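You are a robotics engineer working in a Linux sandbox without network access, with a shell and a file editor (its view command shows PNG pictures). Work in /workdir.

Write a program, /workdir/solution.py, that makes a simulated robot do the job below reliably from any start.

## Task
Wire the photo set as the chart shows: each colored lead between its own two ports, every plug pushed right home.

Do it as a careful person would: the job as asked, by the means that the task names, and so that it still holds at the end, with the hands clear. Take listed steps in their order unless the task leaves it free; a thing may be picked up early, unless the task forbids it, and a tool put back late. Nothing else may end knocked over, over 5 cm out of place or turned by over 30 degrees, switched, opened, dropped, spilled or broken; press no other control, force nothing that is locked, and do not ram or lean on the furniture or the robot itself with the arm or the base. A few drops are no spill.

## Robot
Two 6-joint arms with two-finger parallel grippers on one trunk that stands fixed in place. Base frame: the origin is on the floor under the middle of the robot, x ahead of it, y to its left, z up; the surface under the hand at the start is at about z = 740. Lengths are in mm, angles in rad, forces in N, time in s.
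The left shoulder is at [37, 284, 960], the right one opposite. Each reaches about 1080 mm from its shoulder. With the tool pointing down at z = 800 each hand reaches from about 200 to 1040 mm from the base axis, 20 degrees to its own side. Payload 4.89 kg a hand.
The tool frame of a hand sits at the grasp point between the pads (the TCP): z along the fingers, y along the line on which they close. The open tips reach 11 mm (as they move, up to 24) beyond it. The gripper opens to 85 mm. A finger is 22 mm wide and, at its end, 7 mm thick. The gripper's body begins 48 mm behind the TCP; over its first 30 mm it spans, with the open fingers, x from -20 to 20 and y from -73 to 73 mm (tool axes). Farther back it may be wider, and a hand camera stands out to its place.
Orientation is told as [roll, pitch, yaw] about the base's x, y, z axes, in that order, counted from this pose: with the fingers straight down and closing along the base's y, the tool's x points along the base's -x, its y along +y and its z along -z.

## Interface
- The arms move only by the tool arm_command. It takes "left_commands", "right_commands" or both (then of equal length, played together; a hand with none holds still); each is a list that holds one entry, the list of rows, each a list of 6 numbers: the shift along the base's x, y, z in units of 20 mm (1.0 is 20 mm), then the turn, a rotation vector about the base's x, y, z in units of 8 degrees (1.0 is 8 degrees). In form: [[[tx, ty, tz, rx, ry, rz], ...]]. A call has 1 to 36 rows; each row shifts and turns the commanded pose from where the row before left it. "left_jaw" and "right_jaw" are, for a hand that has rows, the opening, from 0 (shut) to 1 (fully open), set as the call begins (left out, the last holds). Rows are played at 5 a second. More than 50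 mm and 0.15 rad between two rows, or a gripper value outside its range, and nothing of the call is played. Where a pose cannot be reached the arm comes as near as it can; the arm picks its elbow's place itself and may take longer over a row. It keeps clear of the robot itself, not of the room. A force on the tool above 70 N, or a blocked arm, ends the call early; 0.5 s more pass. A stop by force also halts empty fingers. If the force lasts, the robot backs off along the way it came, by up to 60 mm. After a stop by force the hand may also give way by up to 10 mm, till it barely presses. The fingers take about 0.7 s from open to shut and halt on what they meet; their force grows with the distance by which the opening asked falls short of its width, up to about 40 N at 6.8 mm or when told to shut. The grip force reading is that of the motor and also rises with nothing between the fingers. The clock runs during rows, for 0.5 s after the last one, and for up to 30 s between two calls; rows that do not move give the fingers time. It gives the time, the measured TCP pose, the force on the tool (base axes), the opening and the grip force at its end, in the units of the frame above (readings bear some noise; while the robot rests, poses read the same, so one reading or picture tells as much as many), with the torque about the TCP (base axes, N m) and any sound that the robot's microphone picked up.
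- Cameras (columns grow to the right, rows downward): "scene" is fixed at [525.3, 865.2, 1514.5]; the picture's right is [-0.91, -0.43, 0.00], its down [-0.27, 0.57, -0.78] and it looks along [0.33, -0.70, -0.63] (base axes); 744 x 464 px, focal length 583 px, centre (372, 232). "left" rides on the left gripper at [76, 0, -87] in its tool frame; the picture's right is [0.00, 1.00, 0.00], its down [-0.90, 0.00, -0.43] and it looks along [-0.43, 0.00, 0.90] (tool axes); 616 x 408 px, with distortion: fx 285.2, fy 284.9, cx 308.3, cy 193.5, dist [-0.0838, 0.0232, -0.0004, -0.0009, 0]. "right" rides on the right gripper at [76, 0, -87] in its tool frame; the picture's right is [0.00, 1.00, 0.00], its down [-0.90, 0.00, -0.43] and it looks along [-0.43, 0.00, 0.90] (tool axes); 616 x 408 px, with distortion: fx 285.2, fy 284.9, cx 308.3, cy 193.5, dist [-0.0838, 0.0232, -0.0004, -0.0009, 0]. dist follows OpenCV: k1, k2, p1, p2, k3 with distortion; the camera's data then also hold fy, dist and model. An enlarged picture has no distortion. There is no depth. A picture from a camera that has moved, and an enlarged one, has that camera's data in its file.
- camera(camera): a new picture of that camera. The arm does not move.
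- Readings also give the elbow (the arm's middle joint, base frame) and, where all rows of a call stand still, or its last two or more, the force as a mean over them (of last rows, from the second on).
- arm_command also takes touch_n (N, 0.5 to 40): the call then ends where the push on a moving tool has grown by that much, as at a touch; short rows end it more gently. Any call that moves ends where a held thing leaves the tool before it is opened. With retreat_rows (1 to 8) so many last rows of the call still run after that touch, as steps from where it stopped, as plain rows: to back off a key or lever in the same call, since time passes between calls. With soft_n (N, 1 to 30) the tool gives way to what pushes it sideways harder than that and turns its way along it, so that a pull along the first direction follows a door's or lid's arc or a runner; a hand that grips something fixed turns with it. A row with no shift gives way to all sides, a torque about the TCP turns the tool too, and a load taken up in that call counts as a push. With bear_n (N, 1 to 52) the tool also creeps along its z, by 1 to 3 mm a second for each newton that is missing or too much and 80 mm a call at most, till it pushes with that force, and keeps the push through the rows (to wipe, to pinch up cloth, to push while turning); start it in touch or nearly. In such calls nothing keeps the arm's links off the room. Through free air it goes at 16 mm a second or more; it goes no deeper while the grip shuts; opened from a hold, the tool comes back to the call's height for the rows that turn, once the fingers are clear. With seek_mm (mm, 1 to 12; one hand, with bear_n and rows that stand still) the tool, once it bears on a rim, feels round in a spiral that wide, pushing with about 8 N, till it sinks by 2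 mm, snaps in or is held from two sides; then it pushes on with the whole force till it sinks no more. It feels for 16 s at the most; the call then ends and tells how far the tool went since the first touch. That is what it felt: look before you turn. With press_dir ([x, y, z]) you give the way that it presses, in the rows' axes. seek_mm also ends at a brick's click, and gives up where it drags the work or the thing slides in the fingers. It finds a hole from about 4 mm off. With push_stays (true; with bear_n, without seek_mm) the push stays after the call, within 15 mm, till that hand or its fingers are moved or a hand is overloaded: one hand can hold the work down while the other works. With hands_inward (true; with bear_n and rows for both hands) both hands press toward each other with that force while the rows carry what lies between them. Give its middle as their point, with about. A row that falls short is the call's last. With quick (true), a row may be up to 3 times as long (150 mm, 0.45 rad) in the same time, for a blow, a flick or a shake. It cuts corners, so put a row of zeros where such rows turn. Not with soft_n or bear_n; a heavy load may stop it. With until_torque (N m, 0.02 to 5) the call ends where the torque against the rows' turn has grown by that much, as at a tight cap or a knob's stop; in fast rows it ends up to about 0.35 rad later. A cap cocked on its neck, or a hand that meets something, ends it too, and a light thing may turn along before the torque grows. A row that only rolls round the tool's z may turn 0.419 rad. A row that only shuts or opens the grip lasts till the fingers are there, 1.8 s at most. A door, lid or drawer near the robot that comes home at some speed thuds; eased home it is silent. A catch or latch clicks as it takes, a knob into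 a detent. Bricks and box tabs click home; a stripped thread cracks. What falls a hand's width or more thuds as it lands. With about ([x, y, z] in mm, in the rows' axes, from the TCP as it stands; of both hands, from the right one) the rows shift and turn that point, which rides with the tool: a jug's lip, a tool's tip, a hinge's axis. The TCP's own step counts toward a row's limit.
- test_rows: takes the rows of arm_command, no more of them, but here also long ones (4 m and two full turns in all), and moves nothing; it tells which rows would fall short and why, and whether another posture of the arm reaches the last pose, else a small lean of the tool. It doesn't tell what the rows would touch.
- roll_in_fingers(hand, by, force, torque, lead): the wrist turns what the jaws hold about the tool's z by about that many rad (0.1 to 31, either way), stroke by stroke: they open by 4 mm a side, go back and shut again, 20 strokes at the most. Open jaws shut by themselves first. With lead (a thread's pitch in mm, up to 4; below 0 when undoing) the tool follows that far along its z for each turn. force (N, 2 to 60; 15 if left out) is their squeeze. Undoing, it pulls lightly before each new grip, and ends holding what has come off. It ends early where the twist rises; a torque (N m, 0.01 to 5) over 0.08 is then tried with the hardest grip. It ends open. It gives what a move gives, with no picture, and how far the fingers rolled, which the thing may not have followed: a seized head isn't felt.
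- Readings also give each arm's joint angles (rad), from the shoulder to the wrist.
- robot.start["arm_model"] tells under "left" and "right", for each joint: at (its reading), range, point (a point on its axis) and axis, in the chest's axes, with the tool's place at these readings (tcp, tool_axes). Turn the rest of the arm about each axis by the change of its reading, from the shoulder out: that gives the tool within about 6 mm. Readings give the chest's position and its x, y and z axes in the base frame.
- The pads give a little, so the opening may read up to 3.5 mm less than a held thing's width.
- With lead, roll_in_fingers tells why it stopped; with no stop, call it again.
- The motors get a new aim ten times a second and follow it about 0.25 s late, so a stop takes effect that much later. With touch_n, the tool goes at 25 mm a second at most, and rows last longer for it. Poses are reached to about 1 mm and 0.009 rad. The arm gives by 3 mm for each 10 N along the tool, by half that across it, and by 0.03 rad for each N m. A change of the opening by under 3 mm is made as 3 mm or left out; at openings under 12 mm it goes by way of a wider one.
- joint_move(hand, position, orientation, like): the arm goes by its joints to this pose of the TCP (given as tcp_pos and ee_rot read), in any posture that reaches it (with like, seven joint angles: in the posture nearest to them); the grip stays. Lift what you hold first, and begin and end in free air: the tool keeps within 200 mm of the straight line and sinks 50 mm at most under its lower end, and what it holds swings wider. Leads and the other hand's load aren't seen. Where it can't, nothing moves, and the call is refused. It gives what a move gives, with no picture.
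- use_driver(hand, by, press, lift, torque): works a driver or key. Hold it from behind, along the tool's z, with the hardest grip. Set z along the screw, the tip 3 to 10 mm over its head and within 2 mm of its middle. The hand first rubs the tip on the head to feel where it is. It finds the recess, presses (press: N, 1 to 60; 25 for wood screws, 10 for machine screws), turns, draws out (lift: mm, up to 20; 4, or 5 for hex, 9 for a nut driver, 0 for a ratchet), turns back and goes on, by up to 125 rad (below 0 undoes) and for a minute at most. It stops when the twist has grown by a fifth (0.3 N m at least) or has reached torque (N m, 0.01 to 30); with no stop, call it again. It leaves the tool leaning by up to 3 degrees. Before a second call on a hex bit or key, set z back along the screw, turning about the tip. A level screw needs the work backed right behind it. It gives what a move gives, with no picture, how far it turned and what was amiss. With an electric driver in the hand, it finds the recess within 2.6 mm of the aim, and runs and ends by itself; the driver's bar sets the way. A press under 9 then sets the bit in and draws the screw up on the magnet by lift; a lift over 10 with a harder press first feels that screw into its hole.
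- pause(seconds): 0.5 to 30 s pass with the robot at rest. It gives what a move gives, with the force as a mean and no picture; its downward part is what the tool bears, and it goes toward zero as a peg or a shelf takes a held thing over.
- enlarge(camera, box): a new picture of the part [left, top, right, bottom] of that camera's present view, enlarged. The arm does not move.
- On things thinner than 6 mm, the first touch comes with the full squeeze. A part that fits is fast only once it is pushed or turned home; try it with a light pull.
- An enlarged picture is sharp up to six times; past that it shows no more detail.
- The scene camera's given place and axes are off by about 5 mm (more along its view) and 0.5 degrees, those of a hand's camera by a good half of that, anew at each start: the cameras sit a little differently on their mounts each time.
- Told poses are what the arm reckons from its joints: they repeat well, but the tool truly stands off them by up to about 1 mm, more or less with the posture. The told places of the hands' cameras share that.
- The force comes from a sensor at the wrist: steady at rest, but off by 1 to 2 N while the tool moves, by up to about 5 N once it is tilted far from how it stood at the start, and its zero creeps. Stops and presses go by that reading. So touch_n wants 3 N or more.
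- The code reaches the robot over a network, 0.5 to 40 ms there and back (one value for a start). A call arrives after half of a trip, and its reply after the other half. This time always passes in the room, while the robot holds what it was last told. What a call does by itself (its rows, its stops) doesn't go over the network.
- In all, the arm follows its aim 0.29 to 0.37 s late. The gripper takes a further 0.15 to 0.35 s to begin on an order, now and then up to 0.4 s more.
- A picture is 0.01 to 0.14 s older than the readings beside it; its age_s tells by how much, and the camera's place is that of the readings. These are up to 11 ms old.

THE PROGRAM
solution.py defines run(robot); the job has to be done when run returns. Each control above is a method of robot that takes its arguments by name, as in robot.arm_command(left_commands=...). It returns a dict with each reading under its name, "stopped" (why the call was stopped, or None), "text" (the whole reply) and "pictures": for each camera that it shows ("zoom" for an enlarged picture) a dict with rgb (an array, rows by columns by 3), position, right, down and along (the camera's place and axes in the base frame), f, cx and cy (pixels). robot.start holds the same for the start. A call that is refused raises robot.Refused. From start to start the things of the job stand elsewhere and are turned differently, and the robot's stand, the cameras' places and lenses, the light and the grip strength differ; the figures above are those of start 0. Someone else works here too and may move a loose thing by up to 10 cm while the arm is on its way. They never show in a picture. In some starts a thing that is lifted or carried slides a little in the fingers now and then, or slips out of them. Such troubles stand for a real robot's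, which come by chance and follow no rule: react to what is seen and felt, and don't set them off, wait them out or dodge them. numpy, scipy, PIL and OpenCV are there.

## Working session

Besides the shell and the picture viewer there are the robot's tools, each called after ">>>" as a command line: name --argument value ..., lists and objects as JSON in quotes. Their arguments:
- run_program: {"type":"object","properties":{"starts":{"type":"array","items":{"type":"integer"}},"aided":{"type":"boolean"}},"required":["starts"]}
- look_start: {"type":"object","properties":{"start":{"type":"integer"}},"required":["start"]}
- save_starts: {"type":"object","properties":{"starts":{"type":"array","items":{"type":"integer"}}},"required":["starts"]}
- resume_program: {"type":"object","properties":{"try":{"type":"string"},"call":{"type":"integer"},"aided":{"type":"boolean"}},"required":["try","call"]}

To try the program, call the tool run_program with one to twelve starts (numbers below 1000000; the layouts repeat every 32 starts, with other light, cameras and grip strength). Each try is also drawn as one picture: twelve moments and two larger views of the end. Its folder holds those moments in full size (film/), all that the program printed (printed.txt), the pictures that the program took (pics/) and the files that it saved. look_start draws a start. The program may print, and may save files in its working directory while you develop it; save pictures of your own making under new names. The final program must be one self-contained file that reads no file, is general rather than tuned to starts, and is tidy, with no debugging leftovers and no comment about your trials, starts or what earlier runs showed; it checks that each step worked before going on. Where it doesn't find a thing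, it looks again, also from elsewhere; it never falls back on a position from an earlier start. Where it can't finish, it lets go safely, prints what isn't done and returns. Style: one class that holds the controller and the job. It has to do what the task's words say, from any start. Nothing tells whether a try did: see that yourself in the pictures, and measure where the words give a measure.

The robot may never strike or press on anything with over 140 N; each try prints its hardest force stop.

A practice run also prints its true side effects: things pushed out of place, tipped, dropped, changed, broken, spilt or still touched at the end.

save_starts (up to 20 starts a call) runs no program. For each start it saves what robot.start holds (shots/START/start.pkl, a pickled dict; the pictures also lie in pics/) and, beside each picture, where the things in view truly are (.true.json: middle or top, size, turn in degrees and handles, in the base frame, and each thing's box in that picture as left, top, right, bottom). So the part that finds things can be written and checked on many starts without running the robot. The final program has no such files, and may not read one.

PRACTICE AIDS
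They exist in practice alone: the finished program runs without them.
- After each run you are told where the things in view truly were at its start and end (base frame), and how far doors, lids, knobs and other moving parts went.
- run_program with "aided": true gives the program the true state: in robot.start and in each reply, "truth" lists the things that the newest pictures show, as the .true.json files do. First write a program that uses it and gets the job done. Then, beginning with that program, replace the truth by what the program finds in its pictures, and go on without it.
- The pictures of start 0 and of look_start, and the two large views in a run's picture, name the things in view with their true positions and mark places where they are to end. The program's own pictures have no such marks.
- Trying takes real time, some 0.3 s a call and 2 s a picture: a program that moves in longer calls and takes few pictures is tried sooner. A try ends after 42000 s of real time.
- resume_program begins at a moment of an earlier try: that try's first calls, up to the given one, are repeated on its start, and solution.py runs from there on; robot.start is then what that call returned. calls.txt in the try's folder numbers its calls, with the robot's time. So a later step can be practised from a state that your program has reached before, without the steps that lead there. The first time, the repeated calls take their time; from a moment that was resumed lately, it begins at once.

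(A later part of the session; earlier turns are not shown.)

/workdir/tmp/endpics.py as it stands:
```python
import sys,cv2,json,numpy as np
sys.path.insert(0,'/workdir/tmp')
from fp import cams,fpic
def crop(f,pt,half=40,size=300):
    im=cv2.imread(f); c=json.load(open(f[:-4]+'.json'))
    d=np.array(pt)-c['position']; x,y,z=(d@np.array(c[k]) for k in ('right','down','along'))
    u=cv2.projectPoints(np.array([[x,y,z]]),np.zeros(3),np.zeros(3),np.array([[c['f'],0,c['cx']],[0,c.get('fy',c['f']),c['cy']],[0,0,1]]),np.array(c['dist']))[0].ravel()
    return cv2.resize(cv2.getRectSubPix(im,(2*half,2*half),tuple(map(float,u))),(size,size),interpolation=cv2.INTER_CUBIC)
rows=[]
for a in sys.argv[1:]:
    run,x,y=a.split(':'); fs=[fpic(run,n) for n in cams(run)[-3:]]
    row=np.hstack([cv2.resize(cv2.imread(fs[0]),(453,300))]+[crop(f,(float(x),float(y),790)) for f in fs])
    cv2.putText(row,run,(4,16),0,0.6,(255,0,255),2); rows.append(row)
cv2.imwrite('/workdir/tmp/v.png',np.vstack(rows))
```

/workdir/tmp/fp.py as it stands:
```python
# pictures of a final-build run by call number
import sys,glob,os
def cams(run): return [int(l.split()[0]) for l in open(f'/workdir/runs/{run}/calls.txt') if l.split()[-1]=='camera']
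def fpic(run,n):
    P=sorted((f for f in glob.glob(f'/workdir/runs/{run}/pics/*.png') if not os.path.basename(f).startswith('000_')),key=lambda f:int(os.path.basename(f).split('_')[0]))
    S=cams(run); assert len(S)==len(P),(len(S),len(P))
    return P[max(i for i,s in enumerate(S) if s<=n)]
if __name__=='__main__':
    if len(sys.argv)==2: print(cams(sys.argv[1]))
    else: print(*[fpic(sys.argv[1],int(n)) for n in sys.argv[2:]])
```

View /workdir/tmp/v.png

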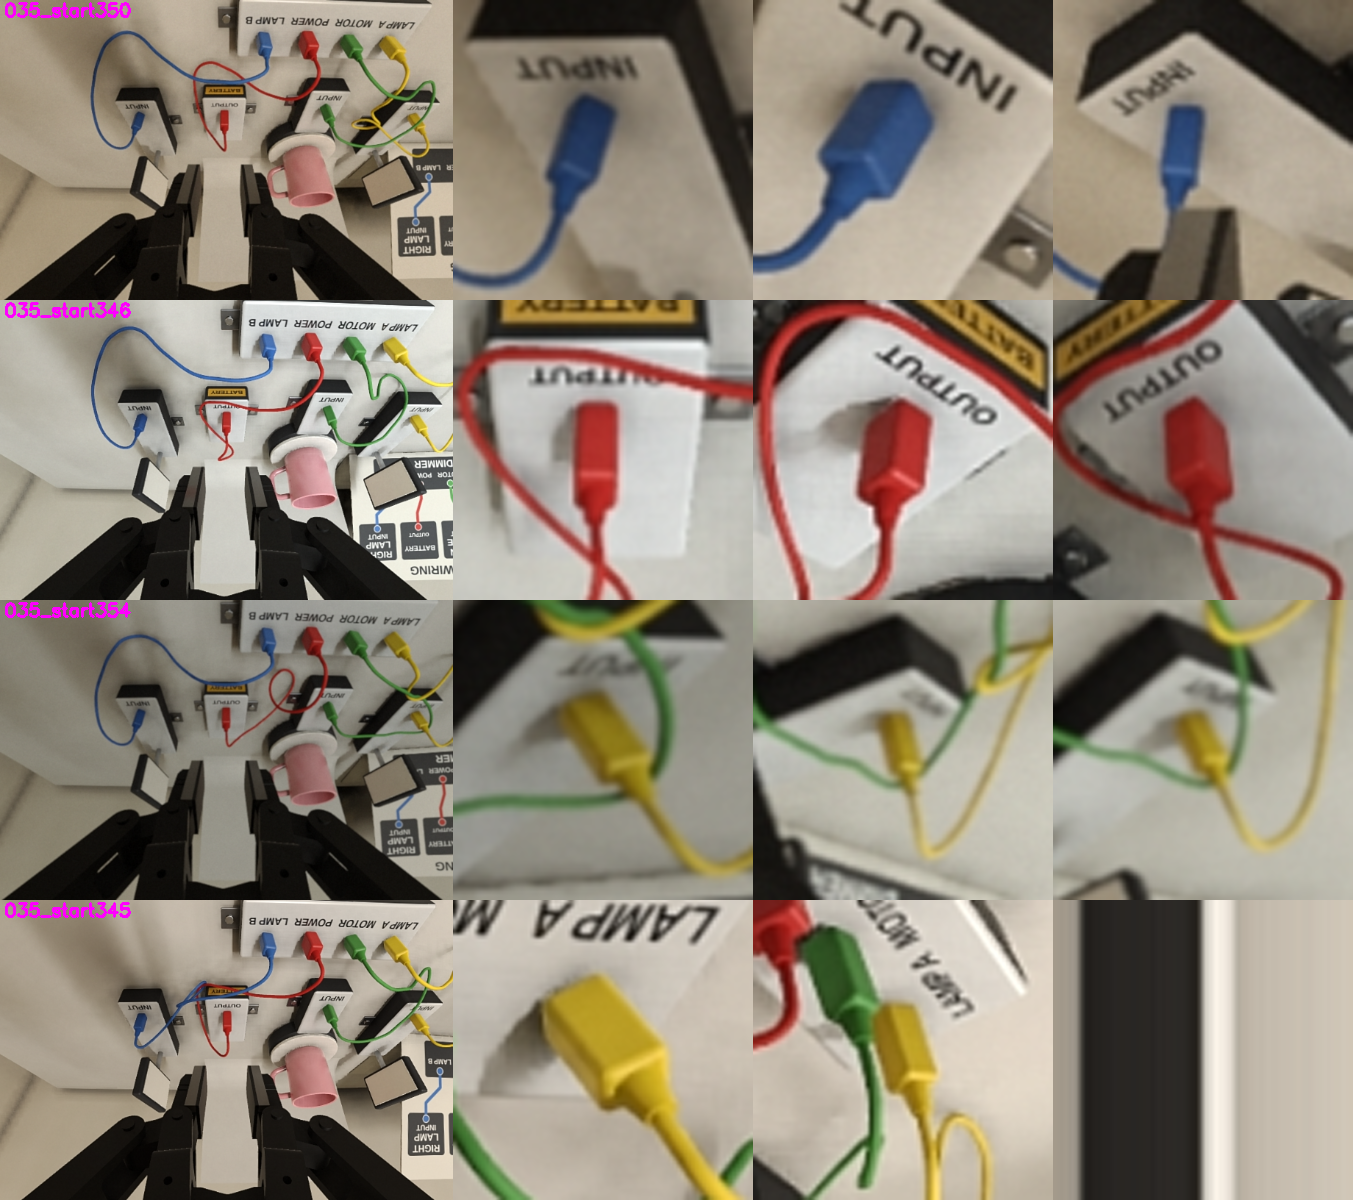

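View /workdir/runs/035_start349/film.png

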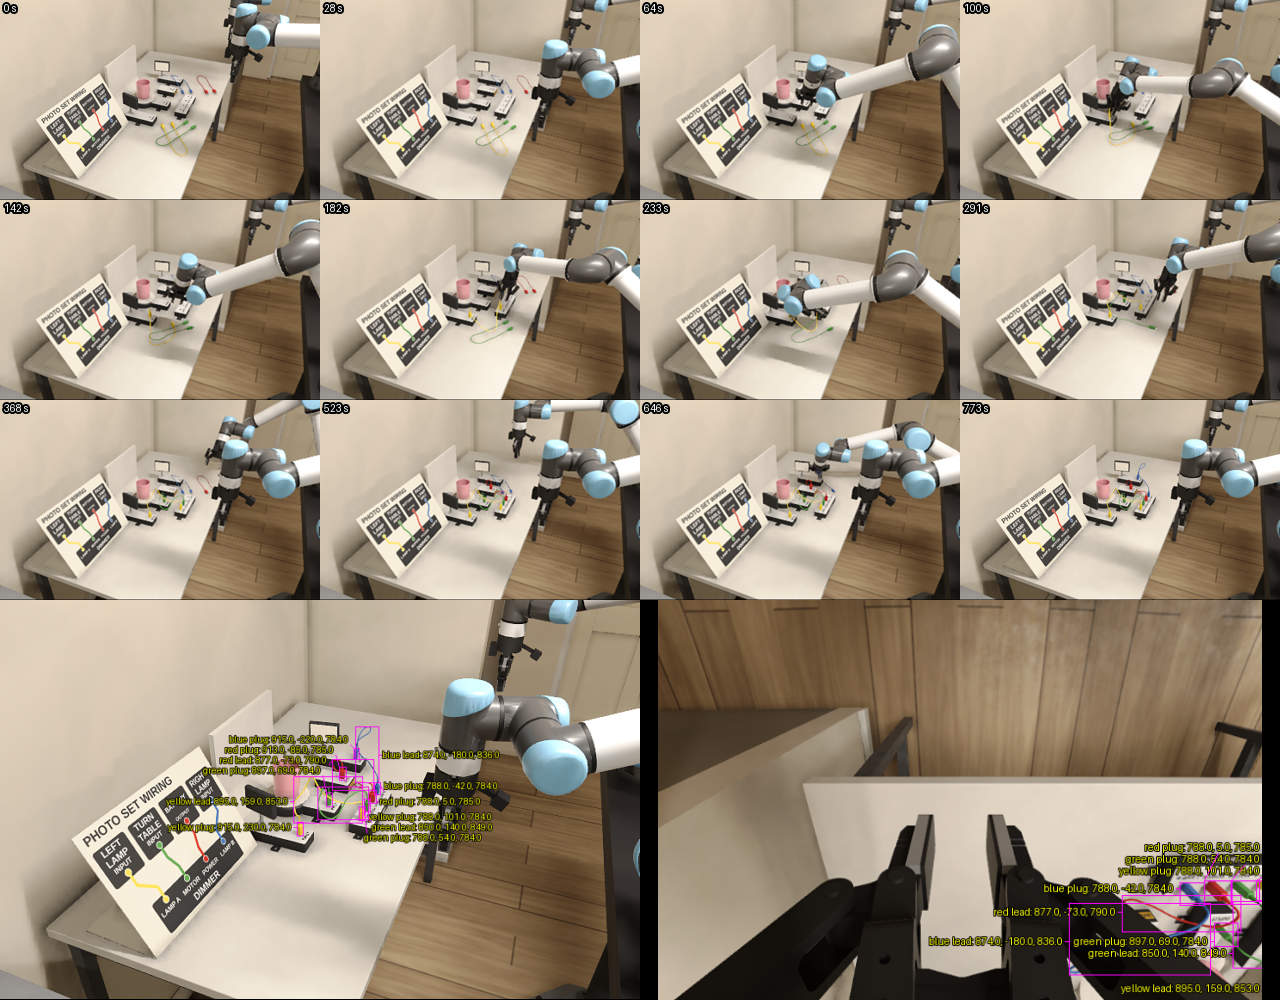

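>>> run_program --starts '[356,357,358,359,360,361,362,363,364,365,366,367]'

```text
start 356: the program ran to its end; ended at 1091 s after 426 calls; force stops 0; side effects: none; picture: runs/036_start356/film.png
truly, at the start (base frame, mm): yellow lead middle [873.0, 314.0, 742.0]; yellow plug middle [809.0, 199.0, 746.0], turned 154.0 degrees; yellow plug middle [858.0, 176.0, 746.0], turned 154.0 degrees; green lead middle [736.0, 357.0, 742.0]; green plug middle [697.0, 227.0, 746.0], turned 175.0 degrees; green plug middle [751.0, 222.0, 746.0], turned 175.0 degrees; red lead middle [680.0, -192.0, 742.0]; red plug middle [646.0, -61.0, 746.0], turned 3.0 degrees; red plug middle [699.0, -58.0, 746.0], turned 3.0 degrees; blue lead middle [836.0, -296.0, 742.0]; blue plug middle [793.0, -167.0, 746.0], turned 7.0 degrees; blue plug middle [846.0, -160.0, 746.0], turned 7.0 degrees
truly, at the end (base frame, mm): yellow lead middle [829.0, 204.0, 800.0]; yellow plug middle [915.0, 230.0, 784.0], turned 135.0 degrees; yellow plug middle [788.0, 102.0, 785.0], turned 68.0 degrees; green lead middle [853.0, 146.0, 820.0]; green plug middle [788.0, 53.0, 784.0], turned 142.0 degrees; green plug middle [897.0, 70.0, 784.0], turned 143.0 degrees; red lead middle [873.0, -75.0, 788.0]; red plug middle [788.0, 5.0, 785.0], turned 180.0 degrees; red plug middle [913.0, -85.0, 785.0], turned 180.0 degrees; blue lead middle [826.0, -182.0, 799.0]; blue plug middle [788.0, -42.0, 784.0], turned 82.0 degrees; blue plug middle [915.0, -221.0, 784.0], turned 22.0 degrees
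wire_plug: something is in the fingers' way
All eight plugs are home.

start 357: the program ran to its end; ended at 770 s after 337 calls; force stops 0; side effects: none; picture: runs/036_start357/film.png
truly, at the start (base frame, mm): yellow lead middle [804.0, 320.0, 742.0]; yellow plug middle [771.0, 188.0, 746.0], turned 177.0 degrees; yellow plug middle [825.0, 186.0, 746.0], turned 177.0 degrees; green lead middle [630.0, 289.0, 742.0]; green plug middle [649.0, 154.0, 746.0], turned -160.0 degrees; green plug middle [700.0, 173.0, 746.0], turned -160.0 degrees; red lead middle [655.0, -357.0, 742.0]; red plug middle [655.0, -221.0, 746.0], turned -11.0 degrees; red plug middle [708.0, -232.0, 746.0], turned -11.0 degrees; blue lead middle [816.0, -350.0, 742.0]; blue plug middle [812.0, -214.0, 746.0], turned -10.0 degrees; blue plug middle [866.0, -223.0, 746.0], turned -10.0 degrees
truly, at the end (base frame, mm): yellow lead middle [813.0, 160.0, 810.0]; yellow plug middle [788.0, 52.0, 784.0], turned 135.0 degrees; yellow plug middle [915.0, 180.0, 784.0], turned 158.0 degrees; green lead middle [840.0, 97.0, 832.0]; green plug middle [788.0, 4.0, 784.0], turned 105.0 degrees; green plug middle [897.0, 20.0, 784.0], turned 135.0 degrees; red lead middle [874.0, -124.0, 789.0]; red plug middle [788.0, -44.0, 785.0], turned 180.0 degrees; red plug middle [913.0, -135.0, 785.0], turned 179.0 degrees; blue lead middle [824.0, -231.0, 800.0]; blue plug middle [788.0, -92.0, 784.0], turned 82.0 degrees; blue plug middle [915.0, -270.0, 784.0], turned 22.0 degrees
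All eight plugs are home.

start 358: the program ran to its end; ended at 1438 s after 593 calls; force stops 0; side effects: none; picture: runs/036_start358/film.png
truly, at the start (base frame, mm): yellow lead middle [828.0, 371.0, 742.0]; yellow plug middle [768.0, 249.0, 746.0], turned 165.0 degrees; yellow plug middle [820.0, 235.0, 746.0], turned 165.0 degrees; green lead middle [714.0, 289.0, 742.0]; green plug middle [646.0, 171.0, 746.0], turned 162.0 degrees; green plug middle [697.0, 154.0, 746.0], turned 162.0 degrees; red lead middle [763.0, -289.0, 742.0]; red plug middle [723.0, -159.0, 746.0], turned 6.0 degrees; red plug middle [776.0, -154.0, 746.0], turned 6.0 degrees; blue lead middle [775.0, -193.0, 749.0]; blue plug middle [674.0, -101.0, 746.0], turned 32.0 degrees; blue plug middle [720.0, -72.0, 746.0], turned 32.0 degrees
truly, at the end (base frame, mm): yellow lead middle [836.0, 221.0, 801.0]; yellow plug middle [788.0, 102.0, 784.0], turned 30.0 degrees; yellow plug middle [915.0, 230.0, 784.0], turned 158.0 degrees; green lead middle [858.0, 129.0, 801.0]; green plug middle [788.0, 54.0, 784.0], turned 15.0 degrees; green plug middle [897.0, 70.0, 784.0], turned 143.0 degrees; red lead middle [877.0, -87.0, 808.0]; red plug middle [788.0, 6.0, 785.0], turned 179.0 degrees; red plug middle [913.0, -85.0, 785.0], turned 179.0 degrees; blue lead middle [860.0, -139.0, 798.0]; blue plug middle [788.0, -42.0, 784.0], turned 15.0 degrees; blue plug middle [915.0, -220.0, 785.0], turned -68.0 degrees
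wire_plug: the right hand did not arrive: stopped in row 1 (right hand): the force on the tool changed by as much as was asked; the commanded pose now lies on the row's line, as far along as the tool got
wire_plug: the blue cord was caught under the plug in battery
wire_plug: something is in the fingers' way
wire_plug: the right hand did not arrive: stopped in row 3 (right hand): the held thing left the tool; the commanded pose is now the measured one
All eight plugs are home.

start 359: the program ran to its end; ended at 713 s after 318 calls; force stops 0; side effects: none; picture: runs/036_start359/film.png
truly, at the start (base frame, mm): yellow lead middle [789.0, 361.0, 743.0]; yellow plug middle [798.0, 221.0, 746.0], turned -169.0 degrees; yellow plug middle [842.0, 242.0, 746.0], turned -176.0 degrees; green lead middle [737.0, 360.0, 743.0]; green plug middle [680.0, 248.0, 746.0], turned 177.0 degrees; green plug middle [727.0, 216.0, 746.0], turned 165.0 degrees; red lead middle [727.0, -234.0, 742.0]; red plug middle [680.0, -121.0, 746.0], turned 29.0 degrees; red plug middle [727.0, -95.0, 746.0], turned 29.0 degrees; blue lead middle [775.0, -336.0, 742.0]; blue plug middle [777.0, -200.0, 746.0], turned -12.0 degrees; blue plug middle [830.0, -211.0, 746.0], turned -12.0 degrees
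truly, at the end (base frame, mm): yellow lead middle [863.0, 165.0, 876.0]; yellow plug middle [788.0, 102.0, 784.0], turned 83.0 degrees; yellow plug middle [915.0, 229.0, 784.0], turned 165.0 degrees; green lead middle [859.0, 129.0, 870.0]; green plug middle [788.0, 54.0, 784.0], turned 82.0 degrees; green plug middle [897.0, 70.0, 784.0], turned 142.0 degrees; red lead middle [864.0, -72.0, 787.0]; red plug middle [788.0, 6.0, 785.0], turned 179.0 degrees; red plug middle [913.0, -85.0, 785.0], turned -179.0 degrees; blue lead middle [824.0, -181.0, 800.0]; blue plug middle [788.0, -42.0, 784.0], turned 89.0 degrees; blue plug middle [915.0, -220.0, 784.0], turned 22.0 degrees
All eight plugs are home.

start 360: the program ran to its end; ended at 787 s after 334 calls; force stops 0; side effects: none; picture: runs/036_start360/film.png
truly, at the start (base frame, mm): yellow lead middle [806.0, 299.0, 742.0]; yellow plug middle [790.0, 164.0, 746.0], turned -175.0 degrees; yellow plug middle [844.0, 168.0, 746.0], turned -175.0 degrees; green lead middle [720.0, 225.0, 742.0]; green plug middle [659.0, 104.0, 746.0], turned 165.0 degrees; green plug middle [711.0, 89.0, 746.0], turned 165.0 degrees; red lead middle [729.0, -389.0, 744.0]; red plug middle [670.0, -262.0, 746.0], turned 16.0 degrees; red plug middle [718.0, -261.0, 746.0], turned 18.0 degrees; blue lead middle [779.0, -368.0, 742.0]; blue plug middle [782.0, -228.0, 746.0], turned -5.0 degrees; blue plug middle [827.0, -248.0, 746.0], turned -8.0 degrees
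truly, at the end (base frame, mm): yellow lead middle [833.0, 172.0, 801.0]; yellow plug middle [788.0, 52.0, 784.0], turned 45.0 degrees; yellow plug middle [915.0, 180.0, 784.0], turned 158.0 degrees; green lead middle [854.0, 89.0, 808.0]; green plug middle [788.0, 3.0, 784.0], turned 113.0 degrees; green plug middle [897.0, 20.0, 784.0], turned 136.0 degrees; red lead middle [875.0, -123.0, 789.0]; red plug middle [788.0, -44.0, 785.0], turned 179.0 degrees; red plug middle [913.0, -135.0, 785.0], turned 179.0 degrees; blue lead middle [823.0, -230.0, 801.0]; blue plug middle [787.0, -92.0, 784.0], turned 89.0 degrees; blue plug middle [915.0, -270.0, 784.0], turned 22.0 degrees
All eight plugs are home.

start 361: the program ran to its end; ended at 728 s after 321 calls; force stops 0; side effects: none; picture: runs/036_start361/film.png
truly, at the start (base frame, mm): yellow lead middle [857.0, 392.0, 742.0]; yellow plug middle [800.0, 269.0, 746.0], turned 167.0 degrees; yellow plug middle [852.0, 256.0, 746.0], turned 167.0 degrees; green lead middle [706.0, 320.0, 742.0]; green plug middle [699.0, 184.0, 746.0], turned -171.0 degrees; green plug middle [753.0, 192.0, 746.0], turned -171.0 degrees; red lead middle [659.0, -222.0, 742.0]; red plug middle [658.0, -86.0, 746.0], turned -11.0 degrees; red plug middle [711.0, -96.0, 746.0], turned -11.0 degrees; blue lead middle [790.0, -280.0, 742.0]; blue plug middle [778.0, -145.0, 746.0], turned -6.0 degrees; blue plug middle [832.0, -151.0, 746.0], turned -6.0 degrees
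truly, at the end (base frame, mm): yellow lead middle [839.0, 219.0, 801.0]; yellow plug middle [788.0, 102.0, 784.0], turned 8.0 degrees; yellow plug middle [915.0, 230.0, 784.0], turned 158.0 degrees; green lead middle [855.0, 143.0, 826.0]; green plug middle [788.0, 54.0, 784.0], turned 112.0 degrees; green plug middle [897.0, 70.0, 784.0], turned 142.0 degrees; red lead middle [868.0, -75.0, 788.0]; red plug middle [788.0, 6.0, 785.0], turned 179.0 degrees; red plug middle [913.0, -85.0, 785.0], turned 179.0 degrees; blue lead middle [836.0, -171.0, 801.0]; blue plug middle [789.0, -42.0, 785.0], turned 180.0 degrees; blue plug middle [915.0, -220.0, 784.0], turned 30.0 degrees
All eight plugs are home.

start 362: the program ran to its end; ended at 979 s after 411 calls; force stops 0; side effects: none; picture: runs/036_start362/film.png
truly, at the start (base frame, mm): yellow lead middle [796.0, 337.0, 742.0]; yellow plug middle [799.0, 201.0, 746.0], turned -167.0 degrees; yellow plug middle [852.0, 213.0, 746.0], turned -167.0 degrees; green lead middle [725.0, 275.0, 742.0]; green plug middle [689.0, 144.0, 746.0], turned 176.0 degrees; green plug middle [743.0, 140.0, 746.0], turned 176.0 degrees; red lead middle [712.0, -312.0, 743.0]; red plug middle [670.0, -191.0, 746.0], turned 7.0 degrees; red plug middle [721.0, -171.0, 746.0], turned 2.0 degrees; blue lead middle [740.0, -367.0, 743.0]; blue plug middle [781.0, -238.0, 747.0], turned -35.0 degrees; blue plug middle [830.0, -264.0, 746.0], turned -28.0 degrees
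truly, at the end (base frame, mm): yellow lead middle [824.0, 179.0, 802.0]; yellow plug middle [788.0, 52.0, 784.0], turned 142.0 degrees; yellow plug middle [915.0, 180.0, 784.0], turned 157.0 degrees; green lead middle [863.0, 81.0, 804.0]; green plug middle [788.0, 4.0, 784.0], turned 30.0 degrees; green plug middle [897.0, 20.0, 784.0], turned 136.0 degrees; red lead middle [841.0, -141.0, 785.0]; red plug middle [788.0, -44.0, 785.0], turned 179.0 degrees; red plug middle [913.0, -135.0, 785.0], turned 178.0 degrees; blue lead middle [809.0, -183.0, 798.0]; blue plug middle [788.0, -92.0, 784.0], turned 42.0 degrees; blue plug middle [915.0, -270.0, 784.0], turned 179.0 degrees
All eight plugs are home.

start 363: the program ran to its end; ended at 793 s after 354 calls; force stops 0; side effects: none; picture: runs/036_start363/film.png
truly, at the start (base frame, mm): yellow lead middle [790.0, 238.0, 742.0]; yellow plug middle [797.0, 102.0, 746.0], turned -166.0 degrees; yellow plug middle [850.0, 116.0, 746.0], turned -166.0 degrees; green lead middle [626.0, 231.0, 741.0]; green plug middle [653.0, 97.0, 746.0], turned -157.0 degrees; green plug middle [703.0, 119.0, 746.0], turned -157.0 degrees; red lead middle [747.0, -345.0, 742.0]; red plug middle [667.0, -236.0, 746.0], turned 25.0 degrees; red plug middle [716.0, -213.0, 746.0], turned 25.0 degrees; blue lead middle [861.0, -382.0, 742.0]; blue plug middle [805.0, -258.0, 746.0], turned 13.0 degrees; blue plug middle [858.0, -246.0, 746.0], turned 13.0 degrees
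truly, at the end (base frame, mm): yellow lead middle [832.0, 123.0, 801.0]; yellow plug middle [788.0, 2.0, 784.0], turned 52.0 degrees; yellow plug middle [915.0, 130.0, 784.0], turned 150.0 degrees; green lead middle [858.0, 36.0, 805.0]; green plug middle [788.0, -46.0, 784.0], turned 97.0 degrees; green plug middle [897.0, -30.0, 784.0], turned 120.0 degrees; red lead middle [875.0, -174.0, 789.0]; red plug middle [788.0, -94.0, 785.0], turned 178.0 degrees; red plug middle [913.0, -185.0, 785.0], turned 180.0 degrees; blue lead middle [867.0, -257.0, 799.0]; blue plug middle [787.0, -142.0, 784.0], turned 171.0 degrees
All eight plugs are home.

start 364: the program ran to its end; ended at 3966 s after 1531 calls; force stops 0; side effects: none; picture: runs/036_start364/film.png
truly, at the start (base frame, mm): yellow lead middle [886.0, 385.0, 742.0]; yellow plug middle [802.0, 278.0, 746.0], turned 153.0 degrees; yellow plug middle [850.0, 254.0, 746.0], turned 153.0 degrees; green lead middle [679.0, 361.0, 742.0]; green plug middle [670.0, 226.0, 746.0], turned -172.0 degrees; green plug middle [724.0, 233.0, 746.0], turned -172.0 degrees; red lead middle [772.0, -286.0, 742.0]; red plug middle [711.0, -165.0, 746.0], turned 15.0 degrees; red plug middle [763.0, -151.0, 746.0], turned 15.0 degrees; blue lead middle [788.0, -216.0, 747.0]; blue plug middle [768.0, -91.0, 747.0], turned 3.0 degrees; blue plug middle [822.0, -88.0, 746.0], turned 3.0 degrees
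truly, at the end (base frame, mm): yellow lead middle [837.0, 279.0, 794.0]; yellow plug middle [788.0, 152.0, 784.0], turned 136.0 degrees; yellow plug middle [915.0, 280.0, 784.0], turned 121.0 degrees; green lead middle [854.0, 189.0, 802.0]; green plug middle [788.0, 104.0, 784.0], turned 113.0 degrees; green plug middle [897.0, 120.0, 784.0], turned 151.0 degrees; red lead middle [829.0, -44.0, 783.0]; red plug middle [788.0, 56.0, 785.0], turned 0.0 degrees; red plug middle [912.0, -36.0, 785.0], turned -180.0 degrees; blue lead middle [875.0, -93.0, 792.0]; blue plug middle [787.0, 8.0, 785.0], turned 180.0 degrees; blue plug middle [915.0, -170.0, 784.0], turned -105.0 degrees
wire_plug: the lead is caught
lay_down: the right hand did not arrive: stopped in row 2 (right hand): the held thing left the tool; the commanded pose is now the measured one
wire_plug: the blue cord was caught under the plug in battery
wire_plug: the lead is caught
wire_plug: the plug did not go into battery
wire_plug: the flat plug lies askew in the fingers
wire_plug: the right hand did not arrive: stopped in row 7 (right hand): the force on the tool changed by as much as was asked; the commanded pose now lies on the row's line, as far along as the tool got
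lay_down: the right hand did not arrive: stopped in row 1 (right hand): the held thing left the tool; the commanded pose is now the measured one
wire_plug: the right hand did not arrive: stopped in row 4 (right hand): the force on the tool changed by as much as was asked; the commanded pose now lies on the row's line, as far along as the tool got
wire_plug: the fingers did not close on the plug
wire_plug: the yellow cord was caught under the plug in dimmer POWER
wire_plug: the blue cord was caught under the plug in dimmer POWER
wire_plug: something is in the fingers' way
wire_plug: the left hand did not arrive: stopped in row 6 (left hand): the force on the tool changed by as much as was asked; the commanded pose now lies on the row's line, as far along as the tool got
check_hold: the plug slipped out of the fingers
wire_plug: the fingers did not close on the plug
wire_plug: the fingers did not close on the plug
wire_plug: something is in the fingers' way
wire_plug: something is in the fingers' way
wire_plug: the plug did not go into right lamp
All eight plugs are home.

start 365: the program ran to its end; ended at 853 s after 369 calls; force stops 0; side effects: none; picture: runs/036_start365/film.png
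truly, at the start (base frame, mm): yellow lead middle [768.0, 375.0, 744.0]; yellow plug middle [794.0, 242.0, 747.0], turned -158.0 degrees; yellow plug middle [844.0, 262.0, 747.0], turned -158.0 degrees; green lead middle [791.0, 348.0, 743.0]; green plug middle [701.0, 249.0, 746.0], turned 156.0 degrees; green plug middle [748.0, 217.0, 746.0], turned 151.0 degrees; red lead middle [644.0, -210.0, 742.0]; red plug middle [697.0, -86.0, 746.0], turned -35.0 degrees; red plug middle [742.0, -117.0, 746.0], turned -35.0 degrees; blue lead middle [788.0, -286.0, 742.0]; blue plug middle [794.0, -150.0, 746.0], turned -14.0 degrees; blue plug middle [846.0, -163.0, 746.0], turned -14.0 degrees
truly, at the end (base frame, mm): yellow lead middle [865.0, 162.0, 878.0]; yellow plug middle [788.0, 102.0, 784.0], turned 83.0 degrees; yellow plug middle [915.0, 230.0, 784.0], turned 166.0 degrees; green lead middle [863.0, 128.0, 869.0]; green plug middle [789.0, 54.0, 785.0], turned 90.0 degrees; green plug middle [897.0, 70.0, 784.0], turned 143.0 degrees; red lead middle [872.0, -75.0, 790.0]; red plug middle [788.0, 6.0, 785.0], turned 180.0 degrees; red plug middle [913.0, -85.0, 785.0], turned 178.0 degrees; blue lead middle [823.0, -180.0, 800.0]; blue plug middle [788.0, -42.0, 784.0], turned 90.0 degrees; blue plug middle [915.0, -220.0, 784.0], turned 22.0 degrees
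All eight plugs are home.

start 366: the program ran to its end; ended at 905 s after 386 calls; force stops 0; side effects: none; picture: runs/036_start366/film.png
truly, at the start (base frame, mm): yellow lead middle [867.0, 325.0, 742.0]; yellow plug middle [802.0, 205.0, 746.0], turned 163.0 degrees; yellow plug middle [853.0, 189.0, 746.0], turned 163.0 degrees; green lead middle [633.0, 328.0, 742.0]; green plug middle [649.0, 193.0, 746.0], turned -162.0 degrees; green plug middle [701.0, 210.0, 746.0], turned -162.0 degrees; red lead middle [640.0, -304.0, 742.0]; red plug middle [657.0, -169.0, 746.0], turned -19.0 degrees; red plug middle [708.0, -187.0, 746.0], turned -19.0 degrees; blue lead middle [834.0, -320.0, 742.0]; blue plug middle [810.0, -186.0, 746.0], turned -1.0 degrees; blue plug middle [864.0, -187.0, 746.0], turned -1.0 degrees
truly, at the end (base frame, mm): yellow lead middle [804.0, 209.0, 800.0]; yellow plug middle [788.0, 102.0, 784.0], turned 173.0 degrees; yellow plug middle [915.0, 230.0, 785.0], turned 7.0 degrees; green lead middle [857.0, 130.0, 800.0]; green plug middle [788.0, 54.0, 784.0], turned 30.0 degrees; green plug middle [897.0, 70.0, 784.0], turned 143.0 degrees; red lead middle [873.0, -74.0, 788.0]; red plug middle [788.0, 6.0, 785.0], turned 180.0 degrees; red plug middle [913.0, -85.0, 785.0], turned 179.0 degrees; blue lead middle [837.0, -172.0, 800.0]; blue plug middle [788.0, -42.0, 784.0], turned 172.0 degrees
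All eight plugs are home.

start 367: the program ran to its end; ended at 769 s after 332 calls; force stops 0; side effects: none; picture: runs/036_start367/film.png
truly, at the start (base frame, mm): yellow lead middle [802.0, 340.0, 743.0]; yellow plug middle [809.0, 204.0, 746.0], turned -167.0 degrees; yellow plug middle [861.0, 218.0, 746.0], turned -166.0 degrees; green lead middle [773.0, 383.0, 743.0]; green plug middle [698.0, 270.0, 746.0], turned 158.0 degrees; green plug middle [747.0, 251.0, 747.0], turned 161.0 degrees; red lead middle [624.0, -237.0, 741.0]; red plug middle [653.0, -105.0, 746.0], turned -24.0 degrees; red plug middle [702.0, -126.0, 746.0], turned -24.0 degrees; blue lead middle [791.0, -329.0, 742.0]; blue plug middle [770.0, -194.0, 746.0], turned -3.0 degrees; blue plug middle [824.0, -197.0, 746.0], turned -3.0 degrees
truly, at the end (base frame, mm): yellow lead middle [813.0, 227.0, 803.0]; yellow plug middle [788.0, 102.0, 784.0], turned 172.0 degrees; yellow plug middle [915.0, 229.0, 785.0], turned 158.0 degrees; green lead middle [876.0, 143.0, 831.0]; green plug middle [897.0, 70.0, 784.0], turned 135.0 degrees; green plug middle [788.0, 54.0, 784.0], turned -157.0 degrees; red lead middle [870.0, -74.0, 787.0]; red plug middle [788.0, 6.0, 785.0], turned 180.0 degrees; red plug middle [913.0, -85.0, 785.0], turned 179.0 degrees; blue lead middle [835.0, -171.0, 802.0]; blue plug middle [789.0, -42.0, 785.0], turned 180.0 degrees; blue plug middle [915.0, -220.0, 784.0], turned 22.0 degrees
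All eight plugs are home.
```

```bash
cd /workdir && md5sum solution.py tmp/final_v3.py && python3 tmp/endpics.py 036_start363:915:-320 036_start366:915:-220 036_start364:788:56 036_start364:915:-170 036_start358:913:-85
```

```text
4bff4f1b020ebd5d7600c5661e03021d  solution.py
4bff4f1b020ebd5d7600c5661e03021d  tmp/final_v3.py
```

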